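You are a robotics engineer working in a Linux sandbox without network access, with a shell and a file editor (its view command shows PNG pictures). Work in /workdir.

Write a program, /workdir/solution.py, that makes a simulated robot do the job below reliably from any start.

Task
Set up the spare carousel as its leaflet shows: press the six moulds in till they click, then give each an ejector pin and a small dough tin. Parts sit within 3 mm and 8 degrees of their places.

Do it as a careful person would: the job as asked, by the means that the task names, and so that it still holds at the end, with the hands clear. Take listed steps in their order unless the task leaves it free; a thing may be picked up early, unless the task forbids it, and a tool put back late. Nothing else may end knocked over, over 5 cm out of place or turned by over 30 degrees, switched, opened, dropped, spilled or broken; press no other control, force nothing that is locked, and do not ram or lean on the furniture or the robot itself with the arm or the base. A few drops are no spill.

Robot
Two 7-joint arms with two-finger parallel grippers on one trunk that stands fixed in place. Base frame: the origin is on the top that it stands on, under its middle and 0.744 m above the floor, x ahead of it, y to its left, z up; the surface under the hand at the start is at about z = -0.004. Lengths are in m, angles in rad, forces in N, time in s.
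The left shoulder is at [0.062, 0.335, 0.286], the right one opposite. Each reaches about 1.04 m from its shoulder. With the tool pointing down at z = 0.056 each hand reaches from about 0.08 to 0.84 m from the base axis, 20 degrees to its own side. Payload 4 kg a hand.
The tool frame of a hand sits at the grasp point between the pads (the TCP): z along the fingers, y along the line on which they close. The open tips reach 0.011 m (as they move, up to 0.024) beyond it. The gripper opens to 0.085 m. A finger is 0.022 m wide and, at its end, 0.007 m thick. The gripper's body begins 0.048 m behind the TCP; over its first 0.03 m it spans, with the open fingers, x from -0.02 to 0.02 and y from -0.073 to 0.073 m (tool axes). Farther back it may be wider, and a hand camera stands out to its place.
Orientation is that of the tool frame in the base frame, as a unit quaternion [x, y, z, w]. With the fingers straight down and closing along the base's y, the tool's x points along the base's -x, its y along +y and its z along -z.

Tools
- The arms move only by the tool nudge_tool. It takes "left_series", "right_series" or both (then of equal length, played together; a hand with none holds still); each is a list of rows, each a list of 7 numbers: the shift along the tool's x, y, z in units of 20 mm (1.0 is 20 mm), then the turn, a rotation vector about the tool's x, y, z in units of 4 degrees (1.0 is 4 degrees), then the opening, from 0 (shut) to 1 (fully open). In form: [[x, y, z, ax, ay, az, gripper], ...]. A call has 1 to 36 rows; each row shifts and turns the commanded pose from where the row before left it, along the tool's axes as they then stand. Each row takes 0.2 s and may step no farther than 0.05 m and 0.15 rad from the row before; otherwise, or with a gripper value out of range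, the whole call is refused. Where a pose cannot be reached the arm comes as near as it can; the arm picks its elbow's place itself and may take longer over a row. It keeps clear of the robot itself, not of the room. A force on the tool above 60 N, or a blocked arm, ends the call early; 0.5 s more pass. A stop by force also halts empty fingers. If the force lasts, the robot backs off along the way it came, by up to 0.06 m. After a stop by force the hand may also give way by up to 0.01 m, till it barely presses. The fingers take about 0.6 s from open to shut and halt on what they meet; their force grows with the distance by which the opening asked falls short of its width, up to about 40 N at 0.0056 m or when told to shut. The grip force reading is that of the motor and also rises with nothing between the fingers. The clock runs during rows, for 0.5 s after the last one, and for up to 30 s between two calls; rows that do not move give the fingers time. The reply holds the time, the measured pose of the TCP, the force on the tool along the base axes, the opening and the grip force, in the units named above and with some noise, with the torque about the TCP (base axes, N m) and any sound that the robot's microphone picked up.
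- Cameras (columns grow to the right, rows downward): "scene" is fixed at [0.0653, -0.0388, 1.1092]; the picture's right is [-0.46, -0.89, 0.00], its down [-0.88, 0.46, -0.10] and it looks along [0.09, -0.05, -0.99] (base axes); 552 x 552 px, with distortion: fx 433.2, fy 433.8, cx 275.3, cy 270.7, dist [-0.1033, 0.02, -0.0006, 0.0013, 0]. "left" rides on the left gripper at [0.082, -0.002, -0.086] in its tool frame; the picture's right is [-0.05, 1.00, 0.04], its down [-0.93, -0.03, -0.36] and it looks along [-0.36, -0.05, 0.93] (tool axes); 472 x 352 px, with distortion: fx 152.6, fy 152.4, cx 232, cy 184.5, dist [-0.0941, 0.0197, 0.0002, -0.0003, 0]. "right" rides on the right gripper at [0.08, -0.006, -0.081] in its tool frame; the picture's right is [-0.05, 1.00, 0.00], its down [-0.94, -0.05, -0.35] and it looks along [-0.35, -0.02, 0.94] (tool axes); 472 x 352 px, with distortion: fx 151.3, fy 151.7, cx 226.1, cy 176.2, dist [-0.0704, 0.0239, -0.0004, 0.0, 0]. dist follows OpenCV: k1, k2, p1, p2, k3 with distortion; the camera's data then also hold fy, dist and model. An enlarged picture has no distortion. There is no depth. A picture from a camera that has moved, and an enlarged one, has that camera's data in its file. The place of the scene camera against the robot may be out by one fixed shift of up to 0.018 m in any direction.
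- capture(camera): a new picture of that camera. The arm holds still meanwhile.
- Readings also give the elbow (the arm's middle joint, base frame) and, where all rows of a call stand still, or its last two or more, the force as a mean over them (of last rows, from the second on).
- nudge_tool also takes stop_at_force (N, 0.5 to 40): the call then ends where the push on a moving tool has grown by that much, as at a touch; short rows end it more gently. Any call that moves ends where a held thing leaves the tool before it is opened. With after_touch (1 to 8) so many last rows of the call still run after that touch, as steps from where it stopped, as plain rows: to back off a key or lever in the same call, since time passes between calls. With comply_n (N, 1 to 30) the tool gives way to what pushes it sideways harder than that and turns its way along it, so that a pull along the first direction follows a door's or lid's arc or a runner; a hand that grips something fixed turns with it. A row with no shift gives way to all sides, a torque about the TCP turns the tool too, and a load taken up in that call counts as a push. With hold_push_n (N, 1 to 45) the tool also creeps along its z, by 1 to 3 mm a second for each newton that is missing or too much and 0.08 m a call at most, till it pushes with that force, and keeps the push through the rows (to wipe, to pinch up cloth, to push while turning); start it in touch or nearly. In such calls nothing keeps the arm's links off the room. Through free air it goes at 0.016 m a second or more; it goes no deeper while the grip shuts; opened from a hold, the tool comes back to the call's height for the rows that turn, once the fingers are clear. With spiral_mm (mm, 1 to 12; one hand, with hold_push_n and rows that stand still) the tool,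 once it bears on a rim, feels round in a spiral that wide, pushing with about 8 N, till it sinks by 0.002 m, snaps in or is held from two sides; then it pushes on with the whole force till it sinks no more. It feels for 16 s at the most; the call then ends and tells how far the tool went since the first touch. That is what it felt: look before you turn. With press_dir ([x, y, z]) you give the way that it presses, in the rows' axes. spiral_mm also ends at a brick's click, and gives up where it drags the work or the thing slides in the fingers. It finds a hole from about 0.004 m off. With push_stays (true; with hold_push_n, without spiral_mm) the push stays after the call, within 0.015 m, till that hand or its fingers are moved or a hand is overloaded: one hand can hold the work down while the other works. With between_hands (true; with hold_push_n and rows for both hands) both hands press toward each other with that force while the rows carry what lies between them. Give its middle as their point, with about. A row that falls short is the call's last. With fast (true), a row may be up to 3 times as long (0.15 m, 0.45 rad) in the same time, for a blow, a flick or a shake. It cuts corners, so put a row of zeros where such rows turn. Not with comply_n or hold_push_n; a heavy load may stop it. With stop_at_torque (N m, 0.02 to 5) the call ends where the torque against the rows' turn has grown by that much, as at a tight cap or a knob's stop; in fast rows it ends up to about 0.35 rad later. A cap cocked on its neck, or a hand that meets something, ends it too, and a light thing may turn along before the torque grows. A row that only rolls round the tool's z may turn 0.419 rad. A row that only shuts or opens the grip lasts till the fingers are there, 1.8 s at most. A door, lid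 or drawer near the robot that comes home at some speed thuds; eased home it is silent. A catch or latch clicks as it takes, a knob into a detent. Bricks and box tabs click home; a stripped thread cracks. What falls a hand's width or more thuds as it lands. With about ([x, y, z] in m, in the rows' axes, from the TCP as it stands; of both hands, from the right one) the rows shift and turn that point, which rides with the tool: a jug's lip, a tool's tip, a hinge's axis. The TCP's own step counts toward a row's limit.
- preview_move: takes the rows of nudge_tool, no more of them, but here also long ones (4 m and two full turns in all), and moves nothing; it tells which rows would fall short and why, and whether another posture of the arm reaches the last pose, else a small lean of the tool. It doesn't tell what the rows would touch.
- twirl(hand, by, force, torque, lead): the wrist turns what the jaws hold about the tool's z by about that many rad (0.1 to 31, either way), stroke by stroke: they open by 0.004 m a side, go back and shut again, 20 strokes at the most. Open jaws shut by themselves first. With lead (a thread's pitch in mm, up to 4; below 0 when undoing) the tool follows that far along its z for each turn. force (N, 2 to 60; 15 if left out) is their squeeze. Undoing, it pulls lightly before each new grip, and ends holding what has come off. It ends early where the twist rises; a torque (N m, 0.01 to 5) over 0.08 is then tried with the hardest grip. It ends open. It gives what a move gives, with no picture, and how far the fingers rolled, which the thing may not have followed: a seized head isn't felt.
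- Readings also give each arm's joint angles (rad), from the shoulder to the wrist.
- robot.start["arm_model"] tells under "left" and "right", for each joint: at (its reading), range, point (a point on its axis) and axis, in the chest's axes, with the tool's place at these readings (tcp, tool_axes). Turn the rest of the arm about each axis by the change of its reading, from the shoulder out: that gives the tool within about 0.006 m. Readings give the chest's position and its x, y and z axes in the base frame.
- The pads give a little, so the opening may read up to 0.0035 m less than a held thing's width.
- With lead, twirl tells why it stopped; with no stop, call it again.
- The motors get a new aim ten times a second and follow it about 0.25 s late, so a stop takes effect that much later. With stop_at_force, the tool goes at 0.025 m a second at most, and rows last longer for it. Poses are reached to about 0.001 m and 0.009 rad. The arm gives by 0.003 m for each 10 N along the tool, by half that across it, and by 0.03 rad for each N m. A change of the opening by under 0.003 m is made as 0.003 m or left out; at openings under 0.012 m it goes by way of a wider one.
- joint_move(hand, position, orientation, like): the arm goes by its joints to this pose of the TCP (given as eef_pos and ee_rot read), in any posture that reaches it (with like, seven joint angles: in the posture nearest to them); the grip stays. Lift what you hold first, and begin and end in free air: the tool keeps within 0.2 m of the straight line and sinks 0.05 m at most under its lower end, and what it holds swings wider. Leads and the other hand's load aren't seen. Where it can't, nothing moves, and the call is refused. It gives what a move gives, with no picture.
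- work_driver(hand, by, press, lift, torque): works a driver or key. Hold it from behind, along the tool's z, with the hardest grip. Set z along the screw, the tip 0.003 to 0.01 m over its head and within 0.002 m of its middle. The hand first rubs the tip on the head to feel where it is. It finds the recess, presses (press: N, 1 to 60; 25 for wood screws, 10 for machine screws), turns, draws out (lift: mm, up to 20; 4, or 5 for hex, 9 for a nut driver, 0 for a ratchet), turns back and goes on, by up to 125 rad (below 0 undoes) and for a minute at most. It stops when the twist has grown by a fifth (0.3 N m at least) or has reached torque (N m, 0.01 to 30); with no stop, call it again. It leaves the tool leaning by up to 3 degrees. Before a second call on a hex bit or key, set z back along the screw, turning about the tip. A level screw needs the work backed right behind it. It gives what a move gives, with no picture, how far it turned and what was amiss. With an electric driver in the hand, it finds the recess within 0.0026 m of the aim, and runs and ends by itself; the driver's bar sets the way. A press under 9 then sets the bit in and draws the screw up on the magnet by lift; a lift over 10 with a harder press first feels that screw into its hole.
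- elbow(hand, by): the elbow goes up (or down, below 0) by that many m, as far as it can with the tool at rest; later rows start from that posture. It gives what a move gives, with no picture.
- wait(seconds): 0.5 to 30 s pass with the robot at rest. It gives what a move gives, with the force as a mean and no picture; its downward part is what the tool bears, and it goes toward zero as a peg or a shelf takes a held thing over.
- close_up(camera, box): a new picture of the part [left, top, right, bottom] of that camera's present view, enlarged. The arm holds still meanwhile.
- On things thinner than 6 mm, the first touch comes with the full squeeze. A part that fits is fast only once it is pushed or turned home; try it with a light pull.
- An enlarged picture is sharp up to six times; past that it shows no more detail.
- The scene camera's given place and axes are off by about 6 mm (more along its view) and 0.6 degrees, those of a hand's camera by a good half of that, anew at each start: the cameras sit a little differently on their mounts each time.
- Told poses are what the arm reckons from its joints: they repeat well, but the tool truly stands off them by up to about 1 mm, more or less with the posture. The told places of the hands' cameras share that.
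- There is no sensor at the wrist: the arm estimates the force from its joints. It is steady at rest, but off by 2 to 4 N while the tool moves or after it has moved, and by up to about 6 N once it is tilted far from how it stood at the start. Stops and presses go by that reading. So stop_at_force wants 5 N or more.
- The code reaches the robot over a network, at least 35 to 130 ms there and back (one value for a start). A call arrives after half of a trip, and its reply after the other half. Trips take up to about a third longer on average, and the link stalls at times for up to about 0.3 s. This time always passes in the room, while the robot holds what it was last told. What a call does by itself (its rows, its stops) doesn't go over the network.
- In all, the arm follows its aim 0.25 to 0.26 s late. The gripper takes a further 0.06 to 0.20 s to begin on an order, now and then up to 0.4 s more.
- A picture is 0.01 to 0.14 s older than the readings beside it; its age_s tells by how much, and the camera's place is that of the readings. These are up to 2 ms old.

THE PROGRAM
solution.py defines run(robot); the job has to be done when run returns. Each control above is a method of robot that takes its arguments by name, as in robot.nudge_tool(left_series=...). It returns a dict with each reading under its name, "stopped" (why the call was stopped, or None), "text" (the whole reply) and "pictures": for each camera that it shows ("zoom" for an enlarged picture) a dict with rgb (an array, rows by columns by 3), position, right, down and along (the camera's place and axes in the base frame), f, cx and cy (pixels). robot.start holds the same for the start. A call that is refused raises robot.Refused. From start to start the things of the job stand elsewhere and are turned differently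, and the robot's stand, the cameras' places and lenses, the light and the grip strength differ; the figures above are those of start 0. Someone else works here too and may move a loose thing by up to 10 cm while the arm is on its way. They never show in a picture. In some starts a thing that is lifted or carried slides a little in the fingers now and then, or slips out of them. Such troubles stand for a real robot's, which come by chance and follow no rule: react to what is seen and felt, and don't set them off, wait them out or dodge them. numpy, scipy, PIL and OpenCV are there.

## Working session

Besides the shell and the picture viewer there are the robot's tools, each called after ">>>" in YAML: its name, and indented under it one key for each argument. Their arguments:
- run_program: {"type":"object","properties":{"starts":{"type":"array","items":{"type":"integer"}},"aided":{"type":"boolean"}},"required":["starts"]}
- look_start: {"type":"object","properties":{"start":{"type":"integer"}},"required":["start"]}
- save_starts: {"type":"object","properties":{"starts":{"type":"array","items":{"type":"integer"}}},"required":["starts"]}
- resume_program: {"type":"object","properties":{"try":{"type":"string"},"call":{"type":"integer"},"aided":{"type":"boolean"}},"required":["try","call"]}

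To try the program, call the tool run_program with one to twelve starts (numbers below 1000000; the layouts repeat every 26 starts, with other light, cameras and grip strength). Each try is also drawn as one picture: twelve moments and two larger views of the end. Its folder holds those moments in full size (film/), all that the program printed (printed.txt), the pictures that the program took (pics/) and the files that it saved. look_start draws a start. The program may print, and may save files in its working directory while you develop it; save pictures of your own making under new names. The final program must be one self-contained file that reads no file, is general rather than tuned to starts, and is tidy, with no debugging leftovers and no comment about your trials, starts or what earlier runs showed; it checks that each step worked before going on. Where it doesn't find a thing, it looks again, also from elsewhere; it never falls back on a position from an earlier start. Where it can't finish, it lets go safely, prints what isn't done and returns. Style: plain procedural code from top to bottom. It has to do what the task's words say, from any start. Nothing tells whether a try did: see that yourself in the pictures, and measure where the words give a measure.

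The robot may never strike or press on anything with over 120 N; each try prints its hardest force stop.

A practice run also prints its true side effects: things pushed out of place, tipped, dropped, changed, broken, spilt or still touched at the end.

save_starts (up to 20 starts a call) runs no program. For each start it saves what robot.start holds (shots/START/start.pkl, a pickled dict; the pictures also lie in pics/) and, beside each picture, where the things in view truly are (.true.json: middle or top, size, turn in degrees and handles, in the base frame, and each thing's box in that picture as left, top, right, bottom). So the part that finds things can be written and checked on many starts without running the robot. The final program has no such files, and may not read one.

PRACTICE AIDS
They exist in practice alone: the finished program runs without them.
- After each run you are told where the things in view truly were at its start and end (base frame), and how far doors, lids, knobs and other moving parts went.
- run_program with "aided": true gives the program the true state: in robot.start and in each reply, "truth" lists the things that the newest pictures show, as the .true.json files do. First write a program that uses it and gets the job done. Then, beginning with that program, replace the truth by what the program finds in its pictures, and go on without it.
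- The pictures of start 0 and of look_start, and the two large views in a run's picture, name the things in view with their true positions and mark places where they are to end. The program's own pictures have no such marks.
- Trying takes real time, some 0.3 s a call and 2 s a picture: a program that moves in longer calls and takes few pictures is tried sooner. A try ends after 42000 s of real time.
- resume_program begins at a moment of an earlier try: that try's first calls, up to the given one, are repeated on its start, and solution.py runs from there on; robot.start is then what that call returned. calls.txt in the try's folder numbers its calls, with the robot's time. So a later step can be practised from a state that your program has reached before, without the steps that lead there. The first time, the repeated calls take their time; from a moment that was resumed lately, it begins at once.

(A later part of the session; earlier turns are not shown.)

```bash
cd /workdir && wc -l dev/p*.py dev/log.py && cat dev/p1_head.py dev/p2_vision.py
```

```text
   76 dev/p1_head.py
  340 dev/p2_vision.py
  142 dev/p3_arm.py
  112 dev/p4_move.py
  146 dev/p5_survey.py
   61 dev/p6_plan.py
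  207 dev/p7_job.py
   14 dev/pf0.py
   14 dev/pf1.py
   40 dev/pf2.py
   40 dev/pf3.py
   14 dev/pl0.py
   24 dev/pn0.py
    5 dev/pn1.py
   30 dev/prof.py
   37 dev/prof2.py
   36 dev/prof3.py
   61 dev/log.py
 1399 total
"""Set up the spare carousel: six moulds pressed in, then a pin in each, then a tin in each.

The hand cameras map the bench and are checked against the carousel's seats. Each part is
looked at before it is taken, again in the fingers, and once more in its place.
"""
from functools import lru_cache
from itertools import product
from types import SimpleNamespace

import cv2
import numpy as np
from scipy.ndimage import uniform_filter
from scipy.optimize import least_squares, linear_sum_assignment
from scipy.spatial.transform import Rotation

UP = np.array([0.0, 0.0, 1.0])

# The kit at scale 1. Profiles are half cross-sections: radius and height from the top, in mm.
KINDS = ("mould", "pin", "tin")
PROFILES = {
    "mould": [(23.7, 0), (26.65, 0), (28.1, -1.45), (28.1, -24), (17.6, -24), (17.6, -33.1), (4.4, -33.1),
              (4.4, -18.2), (7.8, -15.3), (11.95, -15.3), (11.95, -9.8), (16.95, -9.8)],
    "pin": [(0, 0), (10.85, 0), (11.3, -0.45), (11.3, -4.9), (3.8, -4.9), (3.8, -35), (1.9, -37), (0, -37)],
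    "tin": [(0, -5), (22.8, 0), (24.8, 0), (25.45, -0.95), (15.3, -16.6), (0, -16.6)],
    "seat": [(19.25, 0), (100, 0), (100, -15.5), (5.6, -15.5), (5.6, -8.8), (17.85, -8.8), (17.85, -1.5)],
}
RIM_RADII = {"mould": (0.0237, 0.0275), "pin": (0.0112,), "tin": (0.0228, 0.0252)}
WIDTH = {"mould": 0.0552, "pin": 0.0228, "tin": 0.0511}
HEIGHT = {"mould": 0.0332, "pin": 0.037, "tin": 0.0166}
SEATED_TOP = {"seat": 0.0, "mould": 0.0253, "pin": 0.0152, "tin": 0.0322}
SEAT_CIRCLE = 0.0825
DISC_RADIUS = 0.119
DISC_TOP = 0.0447
TRAY_TOP = 0.004

# The robot. Columns are upright cylinders: x, y, radius and top.
SIDE = {"right": 1, "left": -1}
SHOULDER = {"right": np.array([0.0602, -0.33, 0.2859]), "left": np.array([0.0602, 0.33, 0.2859])}
UPPER_ARM, FOREARM, WRIST_TO_TOOL = 0.4208, 0.3143, 0.3095
LOWEST_JOINTS = np.array([-3.0, -2.1, -3.0, 0.2, -2.9, -1.95, -2.7])
HIGHEST_JOINTS = np.array([3.0, 2.1, 3.0, 2.49, 2.9, 1.95, 2.7])
FULL_OPENING = 0.085
TRUNK_COLUMNS = [(0, 0, 0.053, 0.06), (0.033, 0, 0.036, 0.11), (-0.08, 0, 0.04, 0.125), (-0.03, 0, 0.032, 0.22),
                 (-0.06, 0, 0.032, 0.36), (-0.09, 0, 0.032, 0.5), (-0.13, 0, 0.05, 1.0),
                 (0.06, 0.33, 0.052, 0.35), (0.06, -0.33, 0.052, 0.35)]
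SURVEY_HEIGHT = 0.37

# Grips: how far under its top a part is pinched, how far the finger tips reach past that,
# and by how much the jaws are asked to shut beyond its width.
PINCH = {"mould": 0.0075, "pin": 0.0025, "tin": 0.0005}
BITE = {"mould": 0.0055, "pin": 0.006, "tin": 0.005}
SQUEEZE = {"mould": 0.012, "pin": 0.008, "tin": 0.003}
JAW_ROOM = 0.015
LEANS = np.radians([0, -12, 12, -22, 22, -32, 32])
LIFT = 0.1
CARRY_HEIGHT = 0.092
ENTRY = {"mould": 0.014, "pin": 0.04, "tin": 0.018}


def unit(vectors):
    return vectors / np.maximum(np.linalg.norm(vectors, axis=-1, keepdims=True), 1e-12)


def apart(first, second):
    """Distance as seen from above."""
    return np.linalg.norm(np.asarray(first)[..., :2] - np.asarray(second)[..., :2], axis=-1)


def level(angles):
    """Level unit vectors at these angles from the x axis."""
    return np.stack([np.cos(angles), np.sin(angles), np.zeros_like(angles, float)], -1)


def around(middle, radius):
    """Twelve points on a level circle."""
    return middle + radius * level(np.arange(12) * np.pi / 6)


# ---------------------------------------------------------------- pictures

def as_picture(data, hand=None):
    """A picture with its camera, in the form that the functions below use."""
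    axes = np.column_stack([data["right"], data["down"], data["along"]])
    axes = Rotation.from_matrix(axes).as_matrix()
    place = np.array(data["position"], float)
    return SimpleNamespace(
        rgb=np.ascontiguousarray(data["rgb"], np.uint8), hand=hand, edges={},
        told=(place, axes), place=place, axes=axes,
        focal=np.array([data["f"], data.get("fy", data["f"])], float),
        middle=np.array([data["cx"], data["cy"]], float),
        dist=np.array(data.get("dist", np.zeros(5)), float))


def correct(pic, error):
    """Apply a mounting error (shift and rotation vector, camera axes) to a picture's camera."""
    place, axes = pic.told
    pic.place = place + axes @ error[:3]
    pic.axes = axes @ Rotation.from_rotvec(error[3:]).as_matrix()
    return pic


def project(pic, points):
    """Pixels of points in the base frame; far outside the picture for what is behind it."""
    local = (points - pic.place) @ pic.axes
    flat = local[..., :2] / np.maximum(local[..., 2:], 1e-3)
    square = np.minimum((flat ** 2).sum(-1, keepdims=True), 16.0)
    pixels = pic.middle + pic.focal * flat * (1 + pic.dist[0] * square + pic.dist[1] * square ** 2)
    return np.where(square < 9.0, pixels, -1e3)


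def rays(pic, pixels):
    """Unit directions of pixels in the base frame."""
    flat = ((np.asarray(pixels, float) - pic.middle) / pic.focal).reshape(-1, 1, 2)
    flat = cv2.undistortPointsIter(flat, np.eye(3), pic.dist, None, None,
                                   (cv2.TERM_CRITERIA_COUNT, 30, 0))[:, 0]
    return unit(np.column_stack([flat, np.ones(len(flat))]) @ pic.axes.T)


def on_level(pic, pixels, height):
    """Where the rays of pixels meet a level plane."""
    directions = rays(pic, pixels)
    return pic.place + directions * (height - pic.place[2]) / np.minimum(directions[:, 2:], -0.1)


def sample(image, pixels):
    """Interpolated values of an image at an array (rows, columns, 2) of pixels; 0 outside."""
    return cv2.remap(image, pixels.astype(np.float32), None, cv2.INTER_LINEAR)


def in_view(pic, points, margin=0):
    pixels = project(pic, points)
    size = np.array(pic.rgb.shape[1::-1]) - 1
    return ((pixels >= margin) & (pixels <= size - margin)).all(-1)


def level_grid(centre, half, step):
    """A square of points on the level plane through centre."""
    offsets = np.arange(-half, half + step / 2, step)
    x, y = np.meshgrid(offsets, offsets)
    return np.asarray(centre) + np.stack([x, y, 0 * x], -1)


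def edge_field(rgb, floor=1.0):
    """Edge directions as doubled angles, of length near 1 on any crisp edge, faint or strong."""
    smooth = cv2.GaussianBlur(rgb.astype(np.float32), (0, 0), 0.9)
    gx = cv2.Sobel(smooth, -1, 1, 0, scale=0.125)
    gy = cv2.Sobel(smooth, -1, 0, 1, scale=0.125)
    power = (gx * gx + gy * gy).mean(-1) + 1e-6
    softness = np.sqrt(cv2.morphologyEx(power, cv2.MORPH_OPEN, np.ones((7, 7))) / power)
    weight = np.minimum(1.5 * (1 - softness), 1) ** 2
    weight /= cv2.dilate(power, np.ones((3, 3))) + floor + 2 * np.quantile(power, 0.3)
    return np.stack([(gx * gx - gy * gy).mean(-1), (2 * gx * gy).mean(-1)], -1) * weight[..., None]


def edge_support(pic, points, tangents, blur=0):
    """For rows of model edge points: how well the picture shows an edge along each, up to 1."""
    if 0 not in pic.edges:
        pic.edges[0] = edge_field(pic.rgb)
    if blur not in pic.edges:
        pic.edges[blur] = cv2.GaussianBlur(pic.edges[0], (0, 0), blur)
    pixels = project(pic, points)
    along = unit(project(pic, points + 1e-4 * tangents) - pixels)
    field = sample(pic.edges[blur], pixels)
    return (field[..., 0] * (along[..., 1] ** 2 - along[..., 0] ** 2)
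            - field[..., 1] * 2 * along[..., 0] * along[..., 1])


# ---------------------------------------------------------------- round things in pictures

@lru_cache(maxsize=None)
def visible_edges(kind, degrees, distance):
    """Edge points and tangents of a round thing, seen from its +x side, so far off its axis."""
    profile = np.array(PROFILES[kind], float)
    solid = np.zeros((500, 1400), np.uint8)
    cv2.fillPoly(solid, [np.round(profile * [10, -10] + [0, 50]).astype(np.int32)], 1)
    solid = cv2.erode(solid, np.ones((3, 3), np.uint8))
    eye = distance * np.array([np.sin(np.radians(degrees)), 0, np.cos(np.radians(degrees))])
    points, tangents = [], []
    for (radius, height), (next_radius, next_height) in zip(profile, np.roll(profile, -1, 0)):
        if not 0 < radius < 50:
            continue
        angles = np.linspace(0, 2 * np.pi, 16 + 2 * int(radius), endpoint=False)
        points += [[radius * np.cos(a), radius * np.sin(a), height] for a in angles]
        tangents += [[-np.sin(a), np.cos(a), 0] for a in angles]
        if radius == next_radius and next_height < height and eye[0] > 1.5 * radius:
            near = radius * radius / eye[0]
            for h in np.arange(next_height + 1, height - 0.5, 1.5 * distance / eye[0]):
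                points += [[near, side * np.sqrt(radius ** 2 - near ** 2), h] for side in (-1, 1)]
                tangents += [[0, 0, 1]] * 2
    points, tangents = np.array(points), np.array(tangents)
    sight = points[:, None] + unit(eye - points)[:, None] * np.arange(0.5, 60, 0.5)[:, None]
    cells = np.stack([10 * np.hypot(sight[..., 0], sight[..., 1]), 50 - 10 * sight[..., 2]], -1)
    seen = ~sample(solid, np.round(cells)).any(1)
    return points[seen] / 1000, tangents[seen]


def match(pic, kind, scale, tops, axes, view, blur=0):
    """The share of a round thing's edges that the picture shows, for each of some poses."""
    tops, axes = np.broadcast_arrays(np.atleast_2d(tops), np.atleast_2d(axes))
    points, tangents = (values[::3 if len(tops) > 500 else 1] for values in visible_edges(kind, *view))
    across = unit(np.cross(axes, pic.place - tops + 1e-7))
    frames = np.stack([np.cross(across, axes), across, axes], 1)
    return edge_support(pic, tops[:, None] + scale * points @ frames, tangents @ frames, blur).mean(1)


def view_of(pic, top, axis):
    """Angle off a thing's axis (degrees) and distance (mm) of the camera, coarsely."""
    sight = pic.place - top
    degrees = np.degrees(np.arccos(np.clip(unit(sight) @ axis, -1, 1)))
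    return 3 * round(degrees / 3), 30 * max(3, round(np.linalg.norm(sight) / 0.03))


def climb(score, start, steps, rounds):
    """Pattern search for the highest score; score takes rows of parameters."""
    best, steps = np.array(start, float), np.array(steps, float)
    moves = np.array(list(product(*[(0, -1, 1) if step else (0,) for step in steps])))
    moves = moves[np.abs(moves).sum(1) <= 3]
    for _ in range(60):
        values = score(best + moves * steps)
        best = best + moves[values.argmax()] * steps
        if values.argmax() == 0:
            steps, rounds = steps / 2, rounds - 1
            if rounds == 0:
                break
    return best, values.max()


def fit_upright(pic, kind, scale, guess, reach):
    """The middle of the top of an upright round thing at the height of guess, and its match."""
    def score(rows):
        nearer = rows[:, 3:].clip(-0.025, 0.025)
        return match(pic, kind, scale, rows[:, :3] + nearer * (pic.place - rows[:, :3]), UP, view)

    pixel = (guess - pic.place) @ pic.axes[:, 2] / pic.focal[0]
    step = max(1.5 * pixel, 0.0008, reach / 30)
    tops = level_grid(guess, reach, step).reshape(-1, 3)
    rough = match(pic, kind, scale, tops, UP, view_of(pic, guess, UP), round(0.5 * step / pixel))
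    found = []
    for _ in range(4):
        start = tops[rough.argmax()]
        rough[np.linalg.norm(tops - start, axis=1) < 1.5 * step] = -1
        view = view_of(pic, start, UP)
        found.append(climb(score, [*start, 0], [step / 2, step / 2, 0, 0.008], 4))
    best, share = max(found, key=lambda item: item[1])
    return best[:3], share


def fit_pose(pic, kind, scale, tops, axes):
    """Top, axis and match of a round thing that is near one of these poses."""
    def poses(rows):
        return top + rows[..., :3] @ shifts, unit(axis + rows[..., 3:] @ tilts)

    tops, axes = np.broadcast_arrays(np.atleast_2d(tops), np.atleast_2d(axes))
    rough = match(pic, kind, scale, tops, axes, view_of(pic, tops.mean(0), unit(axes.mean(0))), 2)
    found = []
    for index in np.argsort(-rough)[:24:3]:
        top, axis = tops[index], axes[index]
        for blur, step in ((2, 2.0), (0, 1.0)):
            sight, view = top - pic.place, view_of(pic, top, axis)
            across = unit(np.cross(axis, sight + 1e-7))
            shifts = np.array([across * np.linalg.norm(sight), np.cross(across, sight), 4 * sight]) / pic.focal[0]
            tilts = 0.02 * np.array([across, np.cross(across, axis)])
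            best, share = climb(lambda rows: match(pic, kind, scale, *poses(rows), view, blur),
                                np.zeros(5), [step] * 5, 2 if blur else 3)
            top, axis = poses(best)
        found.append((top, axis, share))
    return max(found, key=lambda item: item[2])


def ring_map(pic, grid, radii):
    """For each point of a level grid: how complete the circles of these radii around it are."""
    step = grid[0, 1, 0] - grid[0, 0, 0]
    middle = grid.mean((0, 1))
    shrink = step * pic.focal[0] / np.linalg.norm(middle - pic.place)
    rgb = cv2.GaussianBlur(pic.rgb, (0, 0), 0.35 * shrink) if shrink > 1.5 else pic.rgb
    top = cv2.remap(rgb, project(pic, grid).astype(np.float32), None, cv2.INTER_CUBIC,
                    borderMode=cv2.BORDER_REPLICATE)
    field = edge_field(top, 0.5) * in_view(pic, grid, 1)[..., None]
    size = int(max(radii) / step) + 2
    y, x = np.mgrid[-size:size + 1, -size:size + 1]
    ring = sum(np.maximum(0, 1 - abs(np.hypot(x, y) - radius / step)) for radius in radii)
    kernel = ring / ring.sum() * np.exp(2j * np.arctan2(y, x))
    return cv2.filter2D(field[..., 0], -1, kernel.real) + cv2.filter2D(field[..., 1], -1, kernel.imag)


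def right_colour(pic, kind, top):
    """Dough is yellow; moulds and pins are grey, and the head of a pin is plain."""
    face = np.float32(sample(pic.rgb, project(pic, level_grid(top, 0.24 * WIDTH[kind], 0.001))))
    red, green, blue = colour = np.median(face, (0, 1))
    if kind == "tin":
        return blue < 0.7 * green and 0.5 * red < green < 1.15 * red
    shading = np.polynomial.polynomial.polyvander2d(*np.indices(face.shape[:2]).reshape(2, -1), [2, 2])
    grey = face.mean(-1).ravel()
    pattern = grey - shading @ np.linalg.lstsq(shading, grey, rcond=None)[0]
    return colour.min() > 0.62 * colour.max() and (kind == "mould" or pattern.std() < 0.04 * colour.mean())


def upright_parts(pic, kind, scale, height):
    """All upright parts of a kind, with their tops at this height, that a picture shows."""
    size = np.array(pic.rgb.shape[1::-1])
    middle, *corners = on_level(pic, size * np.array([(0.5, 0.5), (0, 0), (0, 1), (1, 0), (1, 1)]), height)
    grid = level_grid(middle, min(np.abs(corners - middle).max(), 0.3), 0.0012)
    rings = ring_map(pic, grid, scale * np.array(RIM_RADII[kind]))
    guesses = grid[(rings == cv2.dilate(rings, np.ones((15, 15)))) & (rings > 0.3)]
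    fits = [fit_upright(pic, kind, scale, guess, 0.003) for guess in guesses
            if in_view(pic, around(guess, WIDTH[kind] / 2)).all() and right_colour(pic, kind, guess)]
    return [SimpleNamespace(kind=kind, top=top, axis=UP, share=share) for top, share in fits if share > 0.38]


# ---------------------------------------------------------------- the carousel in pictures

def find_disc(pics):
    """The rough middle of the orange disc, where these pictures agree on it, and their agreement."""
    grid = level_grid([0.3, 0, DISC_TOP], 1.2, 0.005)
    orange, seen = np.zeros(grid.shape[:2]), np.full(grid.shape[:2], 0.5)
    for pic in pics:
        hue, saturation, value = cv2.split(cv2.cvtColor(pic.rgb, cv2.COLOR_RGB2HSV))
        pixels = project(pic, grid)
        orange += sample(np.float32((hue > 4) & (hue < 32) & (saturation > 110) & (value > 70)), pixels)
        seen += sample(np.float32(value > 55), pixels)
    radius = np.hypot(*np.mgrid[-33:34, -33:34]) * 0.005 / DISC_RADIUS
    inside, outside = radius < 0.95, (radius > 1.1) & (radius < 1.35)
    score = cv2.filter2D(orange / seen, -1, inside / inside.sum() - outside / outside.sum())
    return grid[np.unravel_index(score.argmax(), score.shape)], score.max()


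def seat_places(middle, turn, scale):
    """The six seats of a disc (or of discs at rows of places)."""
    return middle[..., None, :] + SEAT_CIRCLE * scale * level(turn + np.arange(6) * np.pi / 3)


def sight_seats(pic, middle, reach):
    """The pixels of the empty seats in a picture of the whole disc."""
    grid = level_grid(middle, DISC_RADIUS + reach, 0.0012)
    rings = np.max([ring_map(pic, grid, [radius]) for radius in (0.0175, 0.019, 0.0205, 0.022)], 0)
    rings = cv2.dilate(rings, np.ones((5, 5)))
    middles = level_grid(middle, reach, 0.002).reshape(-1, 3)
    best = (-1, None, None)
    for turn, scale in product(np.radians(np.arange(0, 60, 2)), np.arange(0.88, 1.17, 0.02)):
        seats = seat_places(middles, turn, scale)
        score = sample(rings, (seats - grid[0, 0])[..., :2] / 0.0012).mean(1)
        best = max(best, (score.max(), seats[score.argmax()], scale), key=lambda item: item[0])
    _, seats, scale = best
    for reach in (0.005, 0.001):
        fits = [fit_upright(pic, "seat", scale, seat, reach) for seat in seats]
        seats = np.array([top for top, _ in fits])
        good = np.array([share > 0.35 for _, share in fits])
        sides = np.linalg.norm(seats - np.roll(seats, 1, 0), axis=1)[good & np.roll(good, 1)]
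        scale = sides.mean() / SEAT_CIRCLE if len(sides) else scale
    return project(pic, seats[good])


def adjust_camera(sightings, height, height_doubt):
    """The camera's mounting error and the disc that best explain the seats seen from several sides.

    Gives the error and the middle, turn and scale of the disc.
    """
    def misses(x):
        seats = seat_places(x[6:9], x[9], x[10])
        points = np.vstack([on_level(correct(pic, x[:6]), pixels, x[8]) for pic, pixels in sightings])
        return (points - seats[apart(points[:, None], seats).argmin(1)])[:, :2].ravel()

    def residuals(x):
        return np.r_[misses(x) / 0.0005, x[:3] / 0.008, x[3:6] / 0.01, (x[8] - height) / height_doubt]

    first = on_level(*max(sightings, key=lambda item: len(item[1])), height)[:, :2]
    middle = np.linalg.lstsq(np.c_[2 * first, np.ones(len(first))], (first ** 2).sum(1), rcond=None)[0][:2]
    spoke = first[0] - middle
    start = np.r_[np.zeros(6), middle, height, np.arctan2(spoke[1], spoke[0]), np.linalg.norm(spoke) / SEAT_CIRCLE]
    x = least_squares(residuals, start, loss="soft_l1", f_scale=2.0, x_scale=0.01).x
    return x[:6], x[6:9], x[9], x[10]


# ---------------------------------------------------------------- the bench in pictures

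def raised_points(pics, bench):
    """Points above the bench on which three pictures agree that were taken at one height."""
    def mean(image):
        return cv2.blur(image, (7, 7))

    def deviation(image):
        return np.sqrt(np.maximum(mean(image * image) - mean(image) ** 2, 0) + 1.0)

    eye, step = pics[0].place, 0.0025
    grid = level_grid([*eye[:2], bench], 0.6, step)
    flats = [sample(np.float32(pic.rgb.mean(-1)), project(pic, grid)) for pic in pics]
    zooms = 1 + np.arange(-0.15, 1.3, 0.014) * np.linspace(1, 1.9, 104)
    scores = np.ones((len(zooms), *grid.shape[:2]), np.float32)
    first, first_mean, first_deviation = flats[0], mean(flats[0]), deviation(flats[0])
    for (index, zoom), (pic, flat) in product(enumerate(zooms), zip(pics[1:], flats[1:])):
        moved = cv2.warpAffine(flat, np.c_[np.eye(2), (pic.place - eye)[:2] * (zoom - 1) / step], flat.shape)
        likeness = (mean(first * moved) - first_mean * mean(moved)) / (first_deviation * deviation(moved))
        scores[index] = np.minimum(scores[index], likeness)
    best, peak = scores.argmax(0), scores.max(0)
    scores[abs(zooms[:, None, None] - zooms[best]) < 0.13] = -1
    inside = np.all([in_view(pic, grid, 12) for pic in pics], 0)
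    sure = inside & (peak > 0.88) & (1 - scores.max(0) > 2.5 * (1 - peak) + 0.03) & (first_deviation > 3)
    points = eye + (grid[sure] - eye) / zooms[best[sure], None]
    return points[points[:, 2] > bench + 0.016]


def cloud_columns(clouds):
    """Thin columns up to those points of some clouds that are dense, or that a second cloud confirms."""
    cell, low, shape = 0.01, np.array([-0.3, -1.5, -0.05]), (150, 300, 45)
    bounds = np.c_[low, low + cell * np.array(shape)]
    nearby = np.array([uniform_filter(np.float32(np.histogramdd(cloud, shape, bounds)[0]), 3) * 27 for cloud in clouds])
    real = ((nearby > 7.5).sum(0) >= 2) | (nearby.sum(0) > 150)
    points = np.vstack(clouds)
    points = points[((points > bounds[:, 0]) & (points < bounds[:, 1])).all(1)]
    cells = ((points - low) / cell).astype(int)
    points, cells = points[real[tuple(cells.T)]], cells[real[tuple(cells.T)]]
    keys = cells[:, 0] * shape[1] + cells[:, 1]
    order = np.argsort(keys)
    groups = np.split(points[order], np.flatnonzero(np.diff(keys[order])) + 1)
    return np.reshape([(*group[:, :2].mean(0), 0.003, np.quantile(group[:, 2], 0.8))
                       for group in groups if len(group) >= 6], (-1, 4))
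```

```bash
cd /workdir && cat dev/p3_arm.py dev/p4_move.py dev/p5_survey.py
```

```text
# ---------------------------------------------------------------- a model of the arms

def pointing(heading, lean=0.0):
    """Tool axes for fingers that point down, with the camera toward heading and the tips leant that way."""
    heading, lean = np.broadcast_arrays(heading, lean)
    return Rotation.from_euler("ZY", np.stack([heading + np.pi, lean + np.pi], -1)).as_matrix()


def bearing_of(hand, place):
    offset = place - SHOULDER[hand]
    return np.arctan2(offset[..., 1], offset[..., 0])


def posture(hand, place, axes):
    """Joint angles with the elbow straight up, for a pose of the tool or for rows of poses."""
    wrist = place - WRIST_TO_TOOL * axes[..., 2]
    bearing = bearing_of(hand, wrist)
    out, up = apart(wrist, SHOULDER[hand]), wrist[..., 2] - SHOULDER[hand][2]
    bend = np.arccos(np.clip((out ** 2 + up ** 2 - UPPER_ARM ** 2 - FOREARM ** 2) / (2 * UPPER_ARM * FOREARM), -1, 1))
    pitch = np.arctan2(out, up) - np.arctan2(FOREARM * np.sin(bend), UPPER_ARM + FOREARM * np.cos(bend))
    forearm = Rotation.from_euler("ZY", np.stack([bearing, pitch + bend], -1))
    local = forearm.inv().as_matrix() @ (axes * [-1, -1, 1])
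    roll = np.arctan(local[..., 1, 2] / (local[..., 0, 2] + 1e-9))
    rest = Rotation.from_rotvec(-roll[..., None] * UP).as_matrix() @ local
    flex, spin = np.arctan2(rest[..., 0, 2], rest[..., 2, 2]), np.arctan2(rest[..., 1, 0], rest[..., 1, 1])
    side = SIDE[hand]
    return np.stack([side * bearing, pitch, 0 * pitch, bend, -side * roll, flex, -side * spin], -1)


def within_limits(joints):
    return ((joints > LOWEST_JOINTS) & (joints < HIGHEST_JOINTS)).all(-1)


def links(hand, joints):
    """Elbow, wrist, tool place and tool axes for rows of joint angles."""
    side = SIDE[hand]
    angles = np.atleast_2d(joints) * [side, 1, -side, 1, -side, 1, -side]
    upper = Rotation.from_euler("ZY", angles[:, :2])
    forearm = upper * Rotation.from_euler("ZY", angles[:, 2:4])
    axes = (forearm * Rotation.from_euler("ZYZ", angles[:, 4:])).as_matrix() * [-1, -1, 1]
    elbow = SHOULDER[hand] + UPPER_ARM * upper.apply(UP)
    wrist = elbow + FOREARM * forearm.apply(UP)
    return elbow, wrist, wrist + WRIST_TO_TOOL * axes[..., 2], axes


def tip_reach(opening):
    """How far the finger tips reach beyond the tool's point."""
    return np.interp(opening, [0, 0.022, 0.04, 0.0545, 0.07, 0.085], [0.024, 0.0237, 0.0224, 0.0201, 0.0162, 0.0107])


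def hand_spheres(opening):
    """The hand as spheres in the tool frame: x, y, z, radius and the room wanted around each."""
    half, tip = opening / 2, tip_reach(opening)
    finger = np.array([(0.007, half + 0.004, tip - 0.004, 0.005, 0.01), (-0.007, half + 0.004, tip - 0.004, 0.005, 0.01),
                       (0, half + 0.005, tip - 0.019, 0.012, 0.01), (0, half + 0.012, tip - 0.037, 0.015, 0.012),
                       (0, half + 0.017, tip - 0.055, 0.018, 0.015), (0, 0.05, -0.07, 0.023, 0.02),
                       (0.055, 0.025, -0.152, 0.035, 0.04)])
    body = [(0, 0, -0.095, 0.042, 0.025), (-0.04, 0, -0.09, 0.026, 0.03), (0.087, 0, -0.097, 0.032, 0.04)]
    body += [(0, 0, z, 0.05, 0.04) for z in (-0.15, -0.2, -0.25, -0.31)]
    return np.vstack([finger, finger * [1, -1, 1, 1, 1], body])


def arm_spheres(hand, joints, spheres):
    """Middles (for each row of joints), radii and wanted room of the hand's spheres and the arm's."""
    elbow, wrist, place, axes = links(hand, joints)
    arm = [elbow + share * (wrist - elbow) for share in (0, 0.25, 0.5, 0.75)]
    arm += [elbow + share * (SHOULDER[hand] - elbow) for share in (0.2, 0.4)]
    middles = np.hstack([place[:, None] + spheres[:, :3] @ axes.transpose(0, 2, 1), np.stack(arm, 1)])
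    return middles, np.r_[spheres[:, 3], [0.06] * len(arm)], np.r_[spheres[:, 4], [0.04] * len(arm)]


def crowding(hand, joints, spheres, columns):
    """For each row of joints and each sphere: 0 with all the room it wants, 1 where it meets a column."""
    middles, radii, wanted = arm_spheres(hand, joints, spheres)
    result = np.zeros(middles.shape[:2])
    for index, points in enumerate(middles.transpose(1, 0, 2)):
        margin, centre = radii[index] + wanted[index], points.mean(0)
        near = columns[(columns[:, 3] > points[:, 2].min() - margin)
                       & (apart(columns, centre) - columns[:, 2] < apart(points, centre).max() + margin)]
        beside, above = apart(points[:, None], near) - near[:, 2], points[:, 2:] - near[:, 3]
        gaps = np.hypot(beside.clip(0), above.clip(0)) + np.maximum(beside, above).clip(None, 0)
        result[:, index] = (margin - gaps.min(1, initial=margin)) / wanted[index]
    return result


def obstacles(job, hand, other_joints, but=None):
    """All that a hand has to keep clear of, as columns, but for one loose part or one seat's parts."""
    middles, radii, _ = arm_spheres(other_hand(hand), other_joints, hand_spheres(FULL_OPENING))
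    columns = TRUNK_COLUMNS + [(x, y, radius, 1.0) for (x, y, _), radius in zip(middles[0], radii)]
    x, y, top = job.middle
    columns += [(x, y, 9.0, bench_height(job)), (x, y, DISC_RADIUS * job.scale, top), (x, y, 0.017, top + 0.012)]
    columns += [(*seat[:2], 0.029 * job.scale, top + SEATED_TOP["tin" if count == 3 else "mould"] * job.scale)
                for index, (seat, count) in enumerate(zip(job.seats, job.filled)) if count and index != but]
    columns += [(*part.top[:2], WIDTH[part.kind] * job.scale / 2 + 0.002, part.top[2])
                for part in job.loose if part is not but]
    return np.vstack([columns, job.clutter])


def other_hand(hand):
    return "left" if hand == "right" else "right"


def bench_height(job):
    return job.middle[2] - DISC_TOP * job.scale


def parking_pose(job, hand):
    """An arm folded up, and swung outward as far as it takes to leave the work to the other one."""
    for bearing in SIDE[hand] * np.radians(np.arange(45, -86, -10)):
        place = SHOULDER[hand] * [1, 1, 0] + 0.3 * level(bearing) + SURVEY_HEIGHT * UP
        if apart(place, job.middle) > 0.85:
            break
    return place, pointing(bearing)


def detours(hand, joints):
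    """A posture, and others with the tool raised above it or drawn toward the middle of its reach."""
    _, _, place, axes = links(hand, joints)
    inward = (0.38 - apart(place, SHOULDER[hand])) * level(bearing_of(hand, place))
    top = max(SURVEY_HEIGHT - place[0, 2], 0)
    places = np.vstack([place + share * inward + rise * UP for share, rise in
                        ((0, 0.05), (0.2, 0.1), (0.6, 0.03), (1, 0.06), (0, top), (1, top), (1.3, top))])
    others = posture(hand, places, axes)
    return [joints, *others[within_limits(others)]]


def route(hand, start, goal, spheres, columns):
    """The shortest way by the joints that is no tighter than its ends, as postures; None if all collide."""
    allowed = np.maximum(crowding(hand, [start, goal], spheres, columns).max(0), 0.3) + 0.1
    ways = [np.array([start, first, second, goal]) for first in detours(hand, start) for second in detours(hand, goal)]
    best, least = None, 0.6
    for way in sorted(ways, key=lambda way: np.abs(np.diff(way, axis=0)).sum()):
        steps = [np.linspace(a, b, 2 + int(np.abs((b - a) * [4, 4, 4, 3, 2, 2, 1]).max() / 0.2))
                 for a, b in zip(way, way[1:])]
        excess = (crowding(hand, np.vstack(steps), spheres, columns) - allowed).max()
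        if excess < least:
            best, least = way, excess
        if least <= 0:
            break
    return best


# ---------------------------------------------------------------- moving and looking

def command(job, control, **arguments):
    """Use a control, keep its readings and note a click; True unless it was stopped."""
    job.now = control(**arguments)
    heard = job.now["text"].partition("heard:")[2]
    job.clicked = job.clicked or "snap" in heard or "click" in heard
    return not job.now["stopped"]


def tool_pose(readings, hand):
    return np.array(readings[hand + "_eef_pos"]), Rotation.from_quat(readings[hand + "_ee_rot"]).as_matrix()


def nudge(job, hand, rows, **options):
    """Play rows of shifts (m) and turns (rad) in the tool's axes, with the jaws as last set."""
    series = [[*(row[:3] / 0.02), *(np.degrees(row[3:]) / 4), job.opening[hand] / FULL_OPENING] for row in rows]
    return command(job, job.robot.nudge_tool, **{hand + "_series": np.array(series).tolist()}, **options)


def set_jaws(job, hand, opening):
    opening = float(np.clip(opening, 0, FULL_OPENING))
    if opening != job.opening[hand]:
        job.opening[hand] = opening
        nudge(job, hand, np.zeros((2, 6)))


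def slide(job, hand, place, axes=None, step=0.02, **options):
    """A short straight move; True unless it was stopped."""
    here, turned = tool_pose(job.now, hand)
    spin = np.zeros(3) if axes is None else Rotation.from_matrix(turned.T @ axes).as_rotvec()
    count = min(1 + int(max(np.linalg.norm(place - here) / step, np.linalg.norm(spin) / 0.08)), 36)
    frames = turned @ Rotation.from_rotvec(np.outer(np.arange(count), spin / count)).as_matrix()
    return nudge(job, hand, np.c_[(place - here) @ frames, np.tile(spin, (count, 1))] / count, **options)


def lower(job, hand, place, axes, force, step=0.004):
    """Go toward a pose till something is met twice at the same height; how far above the pose that is."""
    height = np.inf
    for _ in range(4):
        free = slide(job, hand, place, axes, step, stop_at_force=force)
        before, height = height, job.now[hand + "_eef_pos"][2] - place[2]
        if free or before - height < 0.001:
            break
    return height


def rise(job, hand, by):
    return slide(job, hand, tool_pose(job.now, hand)[0] + by * UP)


def travel(job, hand, place, axes):
    """Go to a pose in free air by a clear way; True if the tool got there."""
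    goal = posture(hand, place, axes)
    start = np.array(job.now[hand + "_joint angles"])
    spheres = hand_spheres(job.now[hand + "_opening"])
    if job.held and job.held.hand == hand:
        spheres = np.vstack([spheres, (0, 0, 0.03, 0.03, 0.015)])
    columns = obstacles(job, hand, job.now[other_hand(hand) + "_joint angles"])
    way = route(hand, start, goal, spheres, columns) if within_limits(goal) else None
    if way is None:
        return False
    job.parked.discard(hand)
    for first, second in zip(way, way[1:]):
        legs = int(np.ceil(np.abs((second - first) * [1, 1, 0.2, 0.7, 0.2, 0.2, 0.2]).max()))
        for joints in np.linspace(first, second, legs + 1)[1:]:
            _, _, places, frames = links(hand, joints)
            try:
                if not command(job, job.robot.joint_move, hand=hand, position=places[0].tolist(),
                               orientation=Rotation.from_matrix(frames[0]).as_quat().tolist(), like=joints.tolist()):
                    return False
            except job.robot.Refused:
                return False
    return np.linalg.norm(tool_pose(job.now, hand)[0] - place) < 0.01


def park(job, hand):
    if hand not in job.parked and travel(job, hand, *parking_pose(job, hand)):
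        job.parked.add(hand)


def capture(job, hand):
    picture = as_picture(job.robot.capture(camera=hand)["pictures"][hand], hand)
    return correct(picture, job.camera_error.get(hand, np.zeros(6)))


def look(job, hand, points):
    """An enlarged picture from a hand's camera that takes in these points."""
    view = as_picture(job.robot.start["pictures"][hand])
    (first_place, first_axes), (place, axes) = tool_pose(job.robot.start, hand), tool_pose(job.now, hand)
    view.place, view.axes = place + axes @ first_axes.T @ (view.place - first_place), axes @ first_axes.T @ view.axes
    size = np.array(view.rgb.shape[1::-1])
    pixels = project(view, np.reshape(points, (-1, 3))).clip(0, size)
    half = size * max((np.ptp(pixels, axis=0) / size).max(), 1 / 6) / 2
    middle = np.clip((pixels.min(0) + pixels.max(0)) / 2, half, size - half)
    box = np.round(np.r_[middle - half, middle + half]).astype(int).tolist()
    picture = as_picture(job.robot.close_up(camera=hand, box=box)["pictures"]["zoom"], hand)
    return correct(picture, job.camera_error.get(hand, np.zeros(6)))


def view_from_above(job, hand, target, radius, height, turn, aside=0.0):
    """Move over a target, as far as the arm's reach allows, and take its picture; None if it can't."""
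    heading = bearing_of(hand, target) + turn
    wish = target - 0.025 * level(heading) + aside * level(heading + np.pi / 2)
    out = np.clip(apart(wish, SHOULDER[hand]), 0.27, 0.58) * level(bearing_of(hand, wish))
    park(job, other_hand(hand))
    if not travel(job, hand, SHOULDER[hand] * [1, 1, 0] + out + height * UP, pointing(heading)):
        return None
    set_jaws(job, hand, FULL_OPENING)
    return look(job, hand, around(target, radius))


# ---------------------------------------------------------------- getting to know the bench

def raise_hands(job):
    """Bring both hands above all that stands on the bench, and in from the wall."""
    for hand in SIDE:
        place, _ = tool_pose(job.now, hand)
        place[2] = SURVEY_HEIGHT
        slide(job, hand, place)
        slide(job, hand, place - max(apart(place, SHOULDER[hand]) - 0.42, 0) * level(bearing_of(hand, place)))


def stations(job, bearings):
    """Places high over the work from which to look: hand, bearing from its shoulder, and place."""
    for hand, degrees in product(("left", "right"), bearings):
        bearing = SIDE[hand] * np.radians(degrees)
        place = SHOULDER[hand] * [1, 1, 0] + 0.38 * level(bearing) + SURVEY_HEIGHT * UP
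        if apart(place, job.middle) < 0.66:
            yield hand, bearing, place


def tiles(job, hand, bearing, place):
    """Two enlarged pictures of the bench under a station."""
    under = np.r_[place[:2], job.middle[2]]
    return [look(job, hand, around(under + out * level(bearing), 0.19)) for out in (-0.13, 0.2)]


def survey(job):
    """Pictures of the whole work place: sets of three for depth, and enlarged ones for the parts."""
    triples, enlarged = [], []
    for hand, bearing, place in stations(job, (60, 30, 0, -30, -60, -90, -120)):
        park(job, other_hand(hand))
        heading = bearing + SIDE[hand] * np.pi / 2
        if travel(job, hand, place + 0.045 * level(bearing), pointing(heading)):
            enlarged += tiles(job, hand, bearing, place)
            outer = capture(job, hand)
            slide(job, hand, place)
            middle = capture(job, hand)
            slide(job, hand, place - 0.045 * level(heading))
            triples.append([middle, outer, capture(job, hand)])
    return triples, enlarged


def map_clutter(job, triples):
    """Columns for all that stands on the bench, and for the wall behind the leaflets."""
    columns = cloud_columns([raised_points(triple, bench_height(job)) for triple in triples])
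    from_robot = apart(columns[:, None], np.array(TRUNK_COLUMNS)).min(1)
    job.clutter = columns[from_robot > 0.09]
    tall = columns[(from_robot > 0.25) & (columns[:, 3] > 0.2)]
    if len(tall) > 30:
        slope, offset = np.polyfit(tall[:, 1], tall[:, 0], 1)
        behind = [offset + 0.02, 0] + 50 * unit(np.array([1, -slope]))
        job.clutter = np.vstack([job.clutter, (*behind, 50, 2.0)])


def clear_clutter(job, top, radius):
    """Drop the columns that only stand for a thing that is known by itself."""
    job.clutter = job.clutter[(apart(job.clutter, top) > radius + 0.022) | (job.clutter[:, 3] > top[2] + 0.03)]


def feel_disc(job, hand):
    """The height of the disc, by a light touch between its seats; None if that fails."""
    between = (job.seats + np.roll(job.seats, 1, 0)) / 2
    spot = min(job.middle + 0.65 * (between - job.middle), key=lambda spot: abs(apart(spot, SHOULDER[hand]) - 0.4))
    axes = pointing(bearing_of(hand, spot) - 1.7)
    place = spot + tip_reach(0) * UP
    set_jaws(job, hand, 0)
    if not travel(job, hand, place + 0.04 * UP, axes):
        return None
    slide(job, hand, place + 0.018 * UP, axes, 0.005, stop_at_force=6)
    above = lower(job, hand, place - 0.02 * UP, axes, 5, 0.001) - 0.02
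    rise(job, hand, 0.08)
    return spot[2] + above if abs(above) < 0.018 else None


def calibrate(job, hand):
    """Find how a hand's camera is mounted from views of the empty seats; the first hand also measures the disc."""
    sightings = []
    for height, turn, aside in ((0.22, 1.7, 0), (SURVEY_HEIGHT, 0.7, 0.12), (0.22, 0, 0),
                                (SURVEY_HEIGHT, -0.7, -0.12), (0.22, -1.7, 0)):
        picture = view_from_above(job, hand, job.middle, 0.135, height, turn, aside)
        pixels = sight_seats(picture, job.middle, 0.035) if picture else []
        if len(pixels) >= 3:
            sightings.append((picture, pixels))
    if len(sightings) < 3:
        return False
    if job.camera_error:
        job.camera_error[hand] = adjust_camera(sightings, job.middle[2], 0.0001)[0]
        return True
    _, job.middle, turn, job.scale = adjust_camera(sightings, job.middle[2], 0.01)
    job.seats = seat_places(job.middle, turn, job.scale)
    clear_clutter(job, job.middle, DISC_RADIUS * job.scale)
    height = feel_disc(job, hand)
    if height is None:
        return False
    job.camera_error[hand], job.middle, turn, job.scale = adjust_camera(sightings, height, 0.0001)
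    job.seats = seat_places(job.middle, turn, job.scale)
    return True


def remember(job, part):
    """Enter a part in the list of loose parts, unless it is only a detail of something else."""
    near = [other for other in job.loose
            if apart(other.top, part.top) < 0.4 * (WIDTH[other.kind] + WIDTH[part.kind])]
    buried = (apart(job.clutter, part.top) < 0.012) & (job.clutter[:, 3] > part.top[2] + 0.03)
    outdone = [other for other in near if other.kind not in (part.kind, "pin")
               and (part.kind == "pin" or other.share > part.share)]
    if buried.sum() > 1 or outdone:
        return
    job.loose = [other for other in job.loose if not any(other is old for old in near)] + [part]
    clear_clutter(job, part.top, WIDTH[part.kind] * job.scale / 2)


def forget(job, part):
    job.loose = [other for other in job.loose if other is not part]


def behind_carousel(job, picture, point):
    """Whether the line of sight to a point passes through the carousel or the parts on it."""
    pixel = project(picture, point)
    return any(apart(on_level(picture, pixel, job.middle[2] + above)[0], job.middle) < share * DISC_RADIUS * job.scale
               for above, share in ((0, 1.0), (SEATED_TOP["mould"] * any(job.filled), 0.95)))


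def notice(job, picture):
    """Remember the parts that a picture shows standing on the bench or the tray."""
    for kind in KINDS[min(job.filled):]:
        height = bench_height(job) + (HEIGHT[kind] + TRAY_TOP * (kind == "tin")) * job.scale
        for part in sorted(upright_parts(picture, kind, job.scale, height), key=lambda part: part.share):
            if not behind_carousel(job, picture, part.top):
                remember(job, part)


def explore(job):
    """Find the carousel, the things around it and the loose parts; False if the carousel isn't found."""
    job.middle, _ = find_disc([as_picture(picture) for picture in job.robot.start["pictures"].values()])
    raise_hands(job)
    triples, enlarged = survey(job)
    map_clutter(job, triples)
    for hand in sorted(SIDE, key=lambda hand: apart(job.middle, SHOULDER[hand])):
        if apart(job.middle, SHOULDER[hand]) < 0.78 and not calibrate(job, hand):
            calibrate(job, hand)
    for picture in enlarged:
        notice(job, correct(picture, job.camera_error.get(picture.hand, np.zeros(6))))
    return bool(job.camera_error)
```

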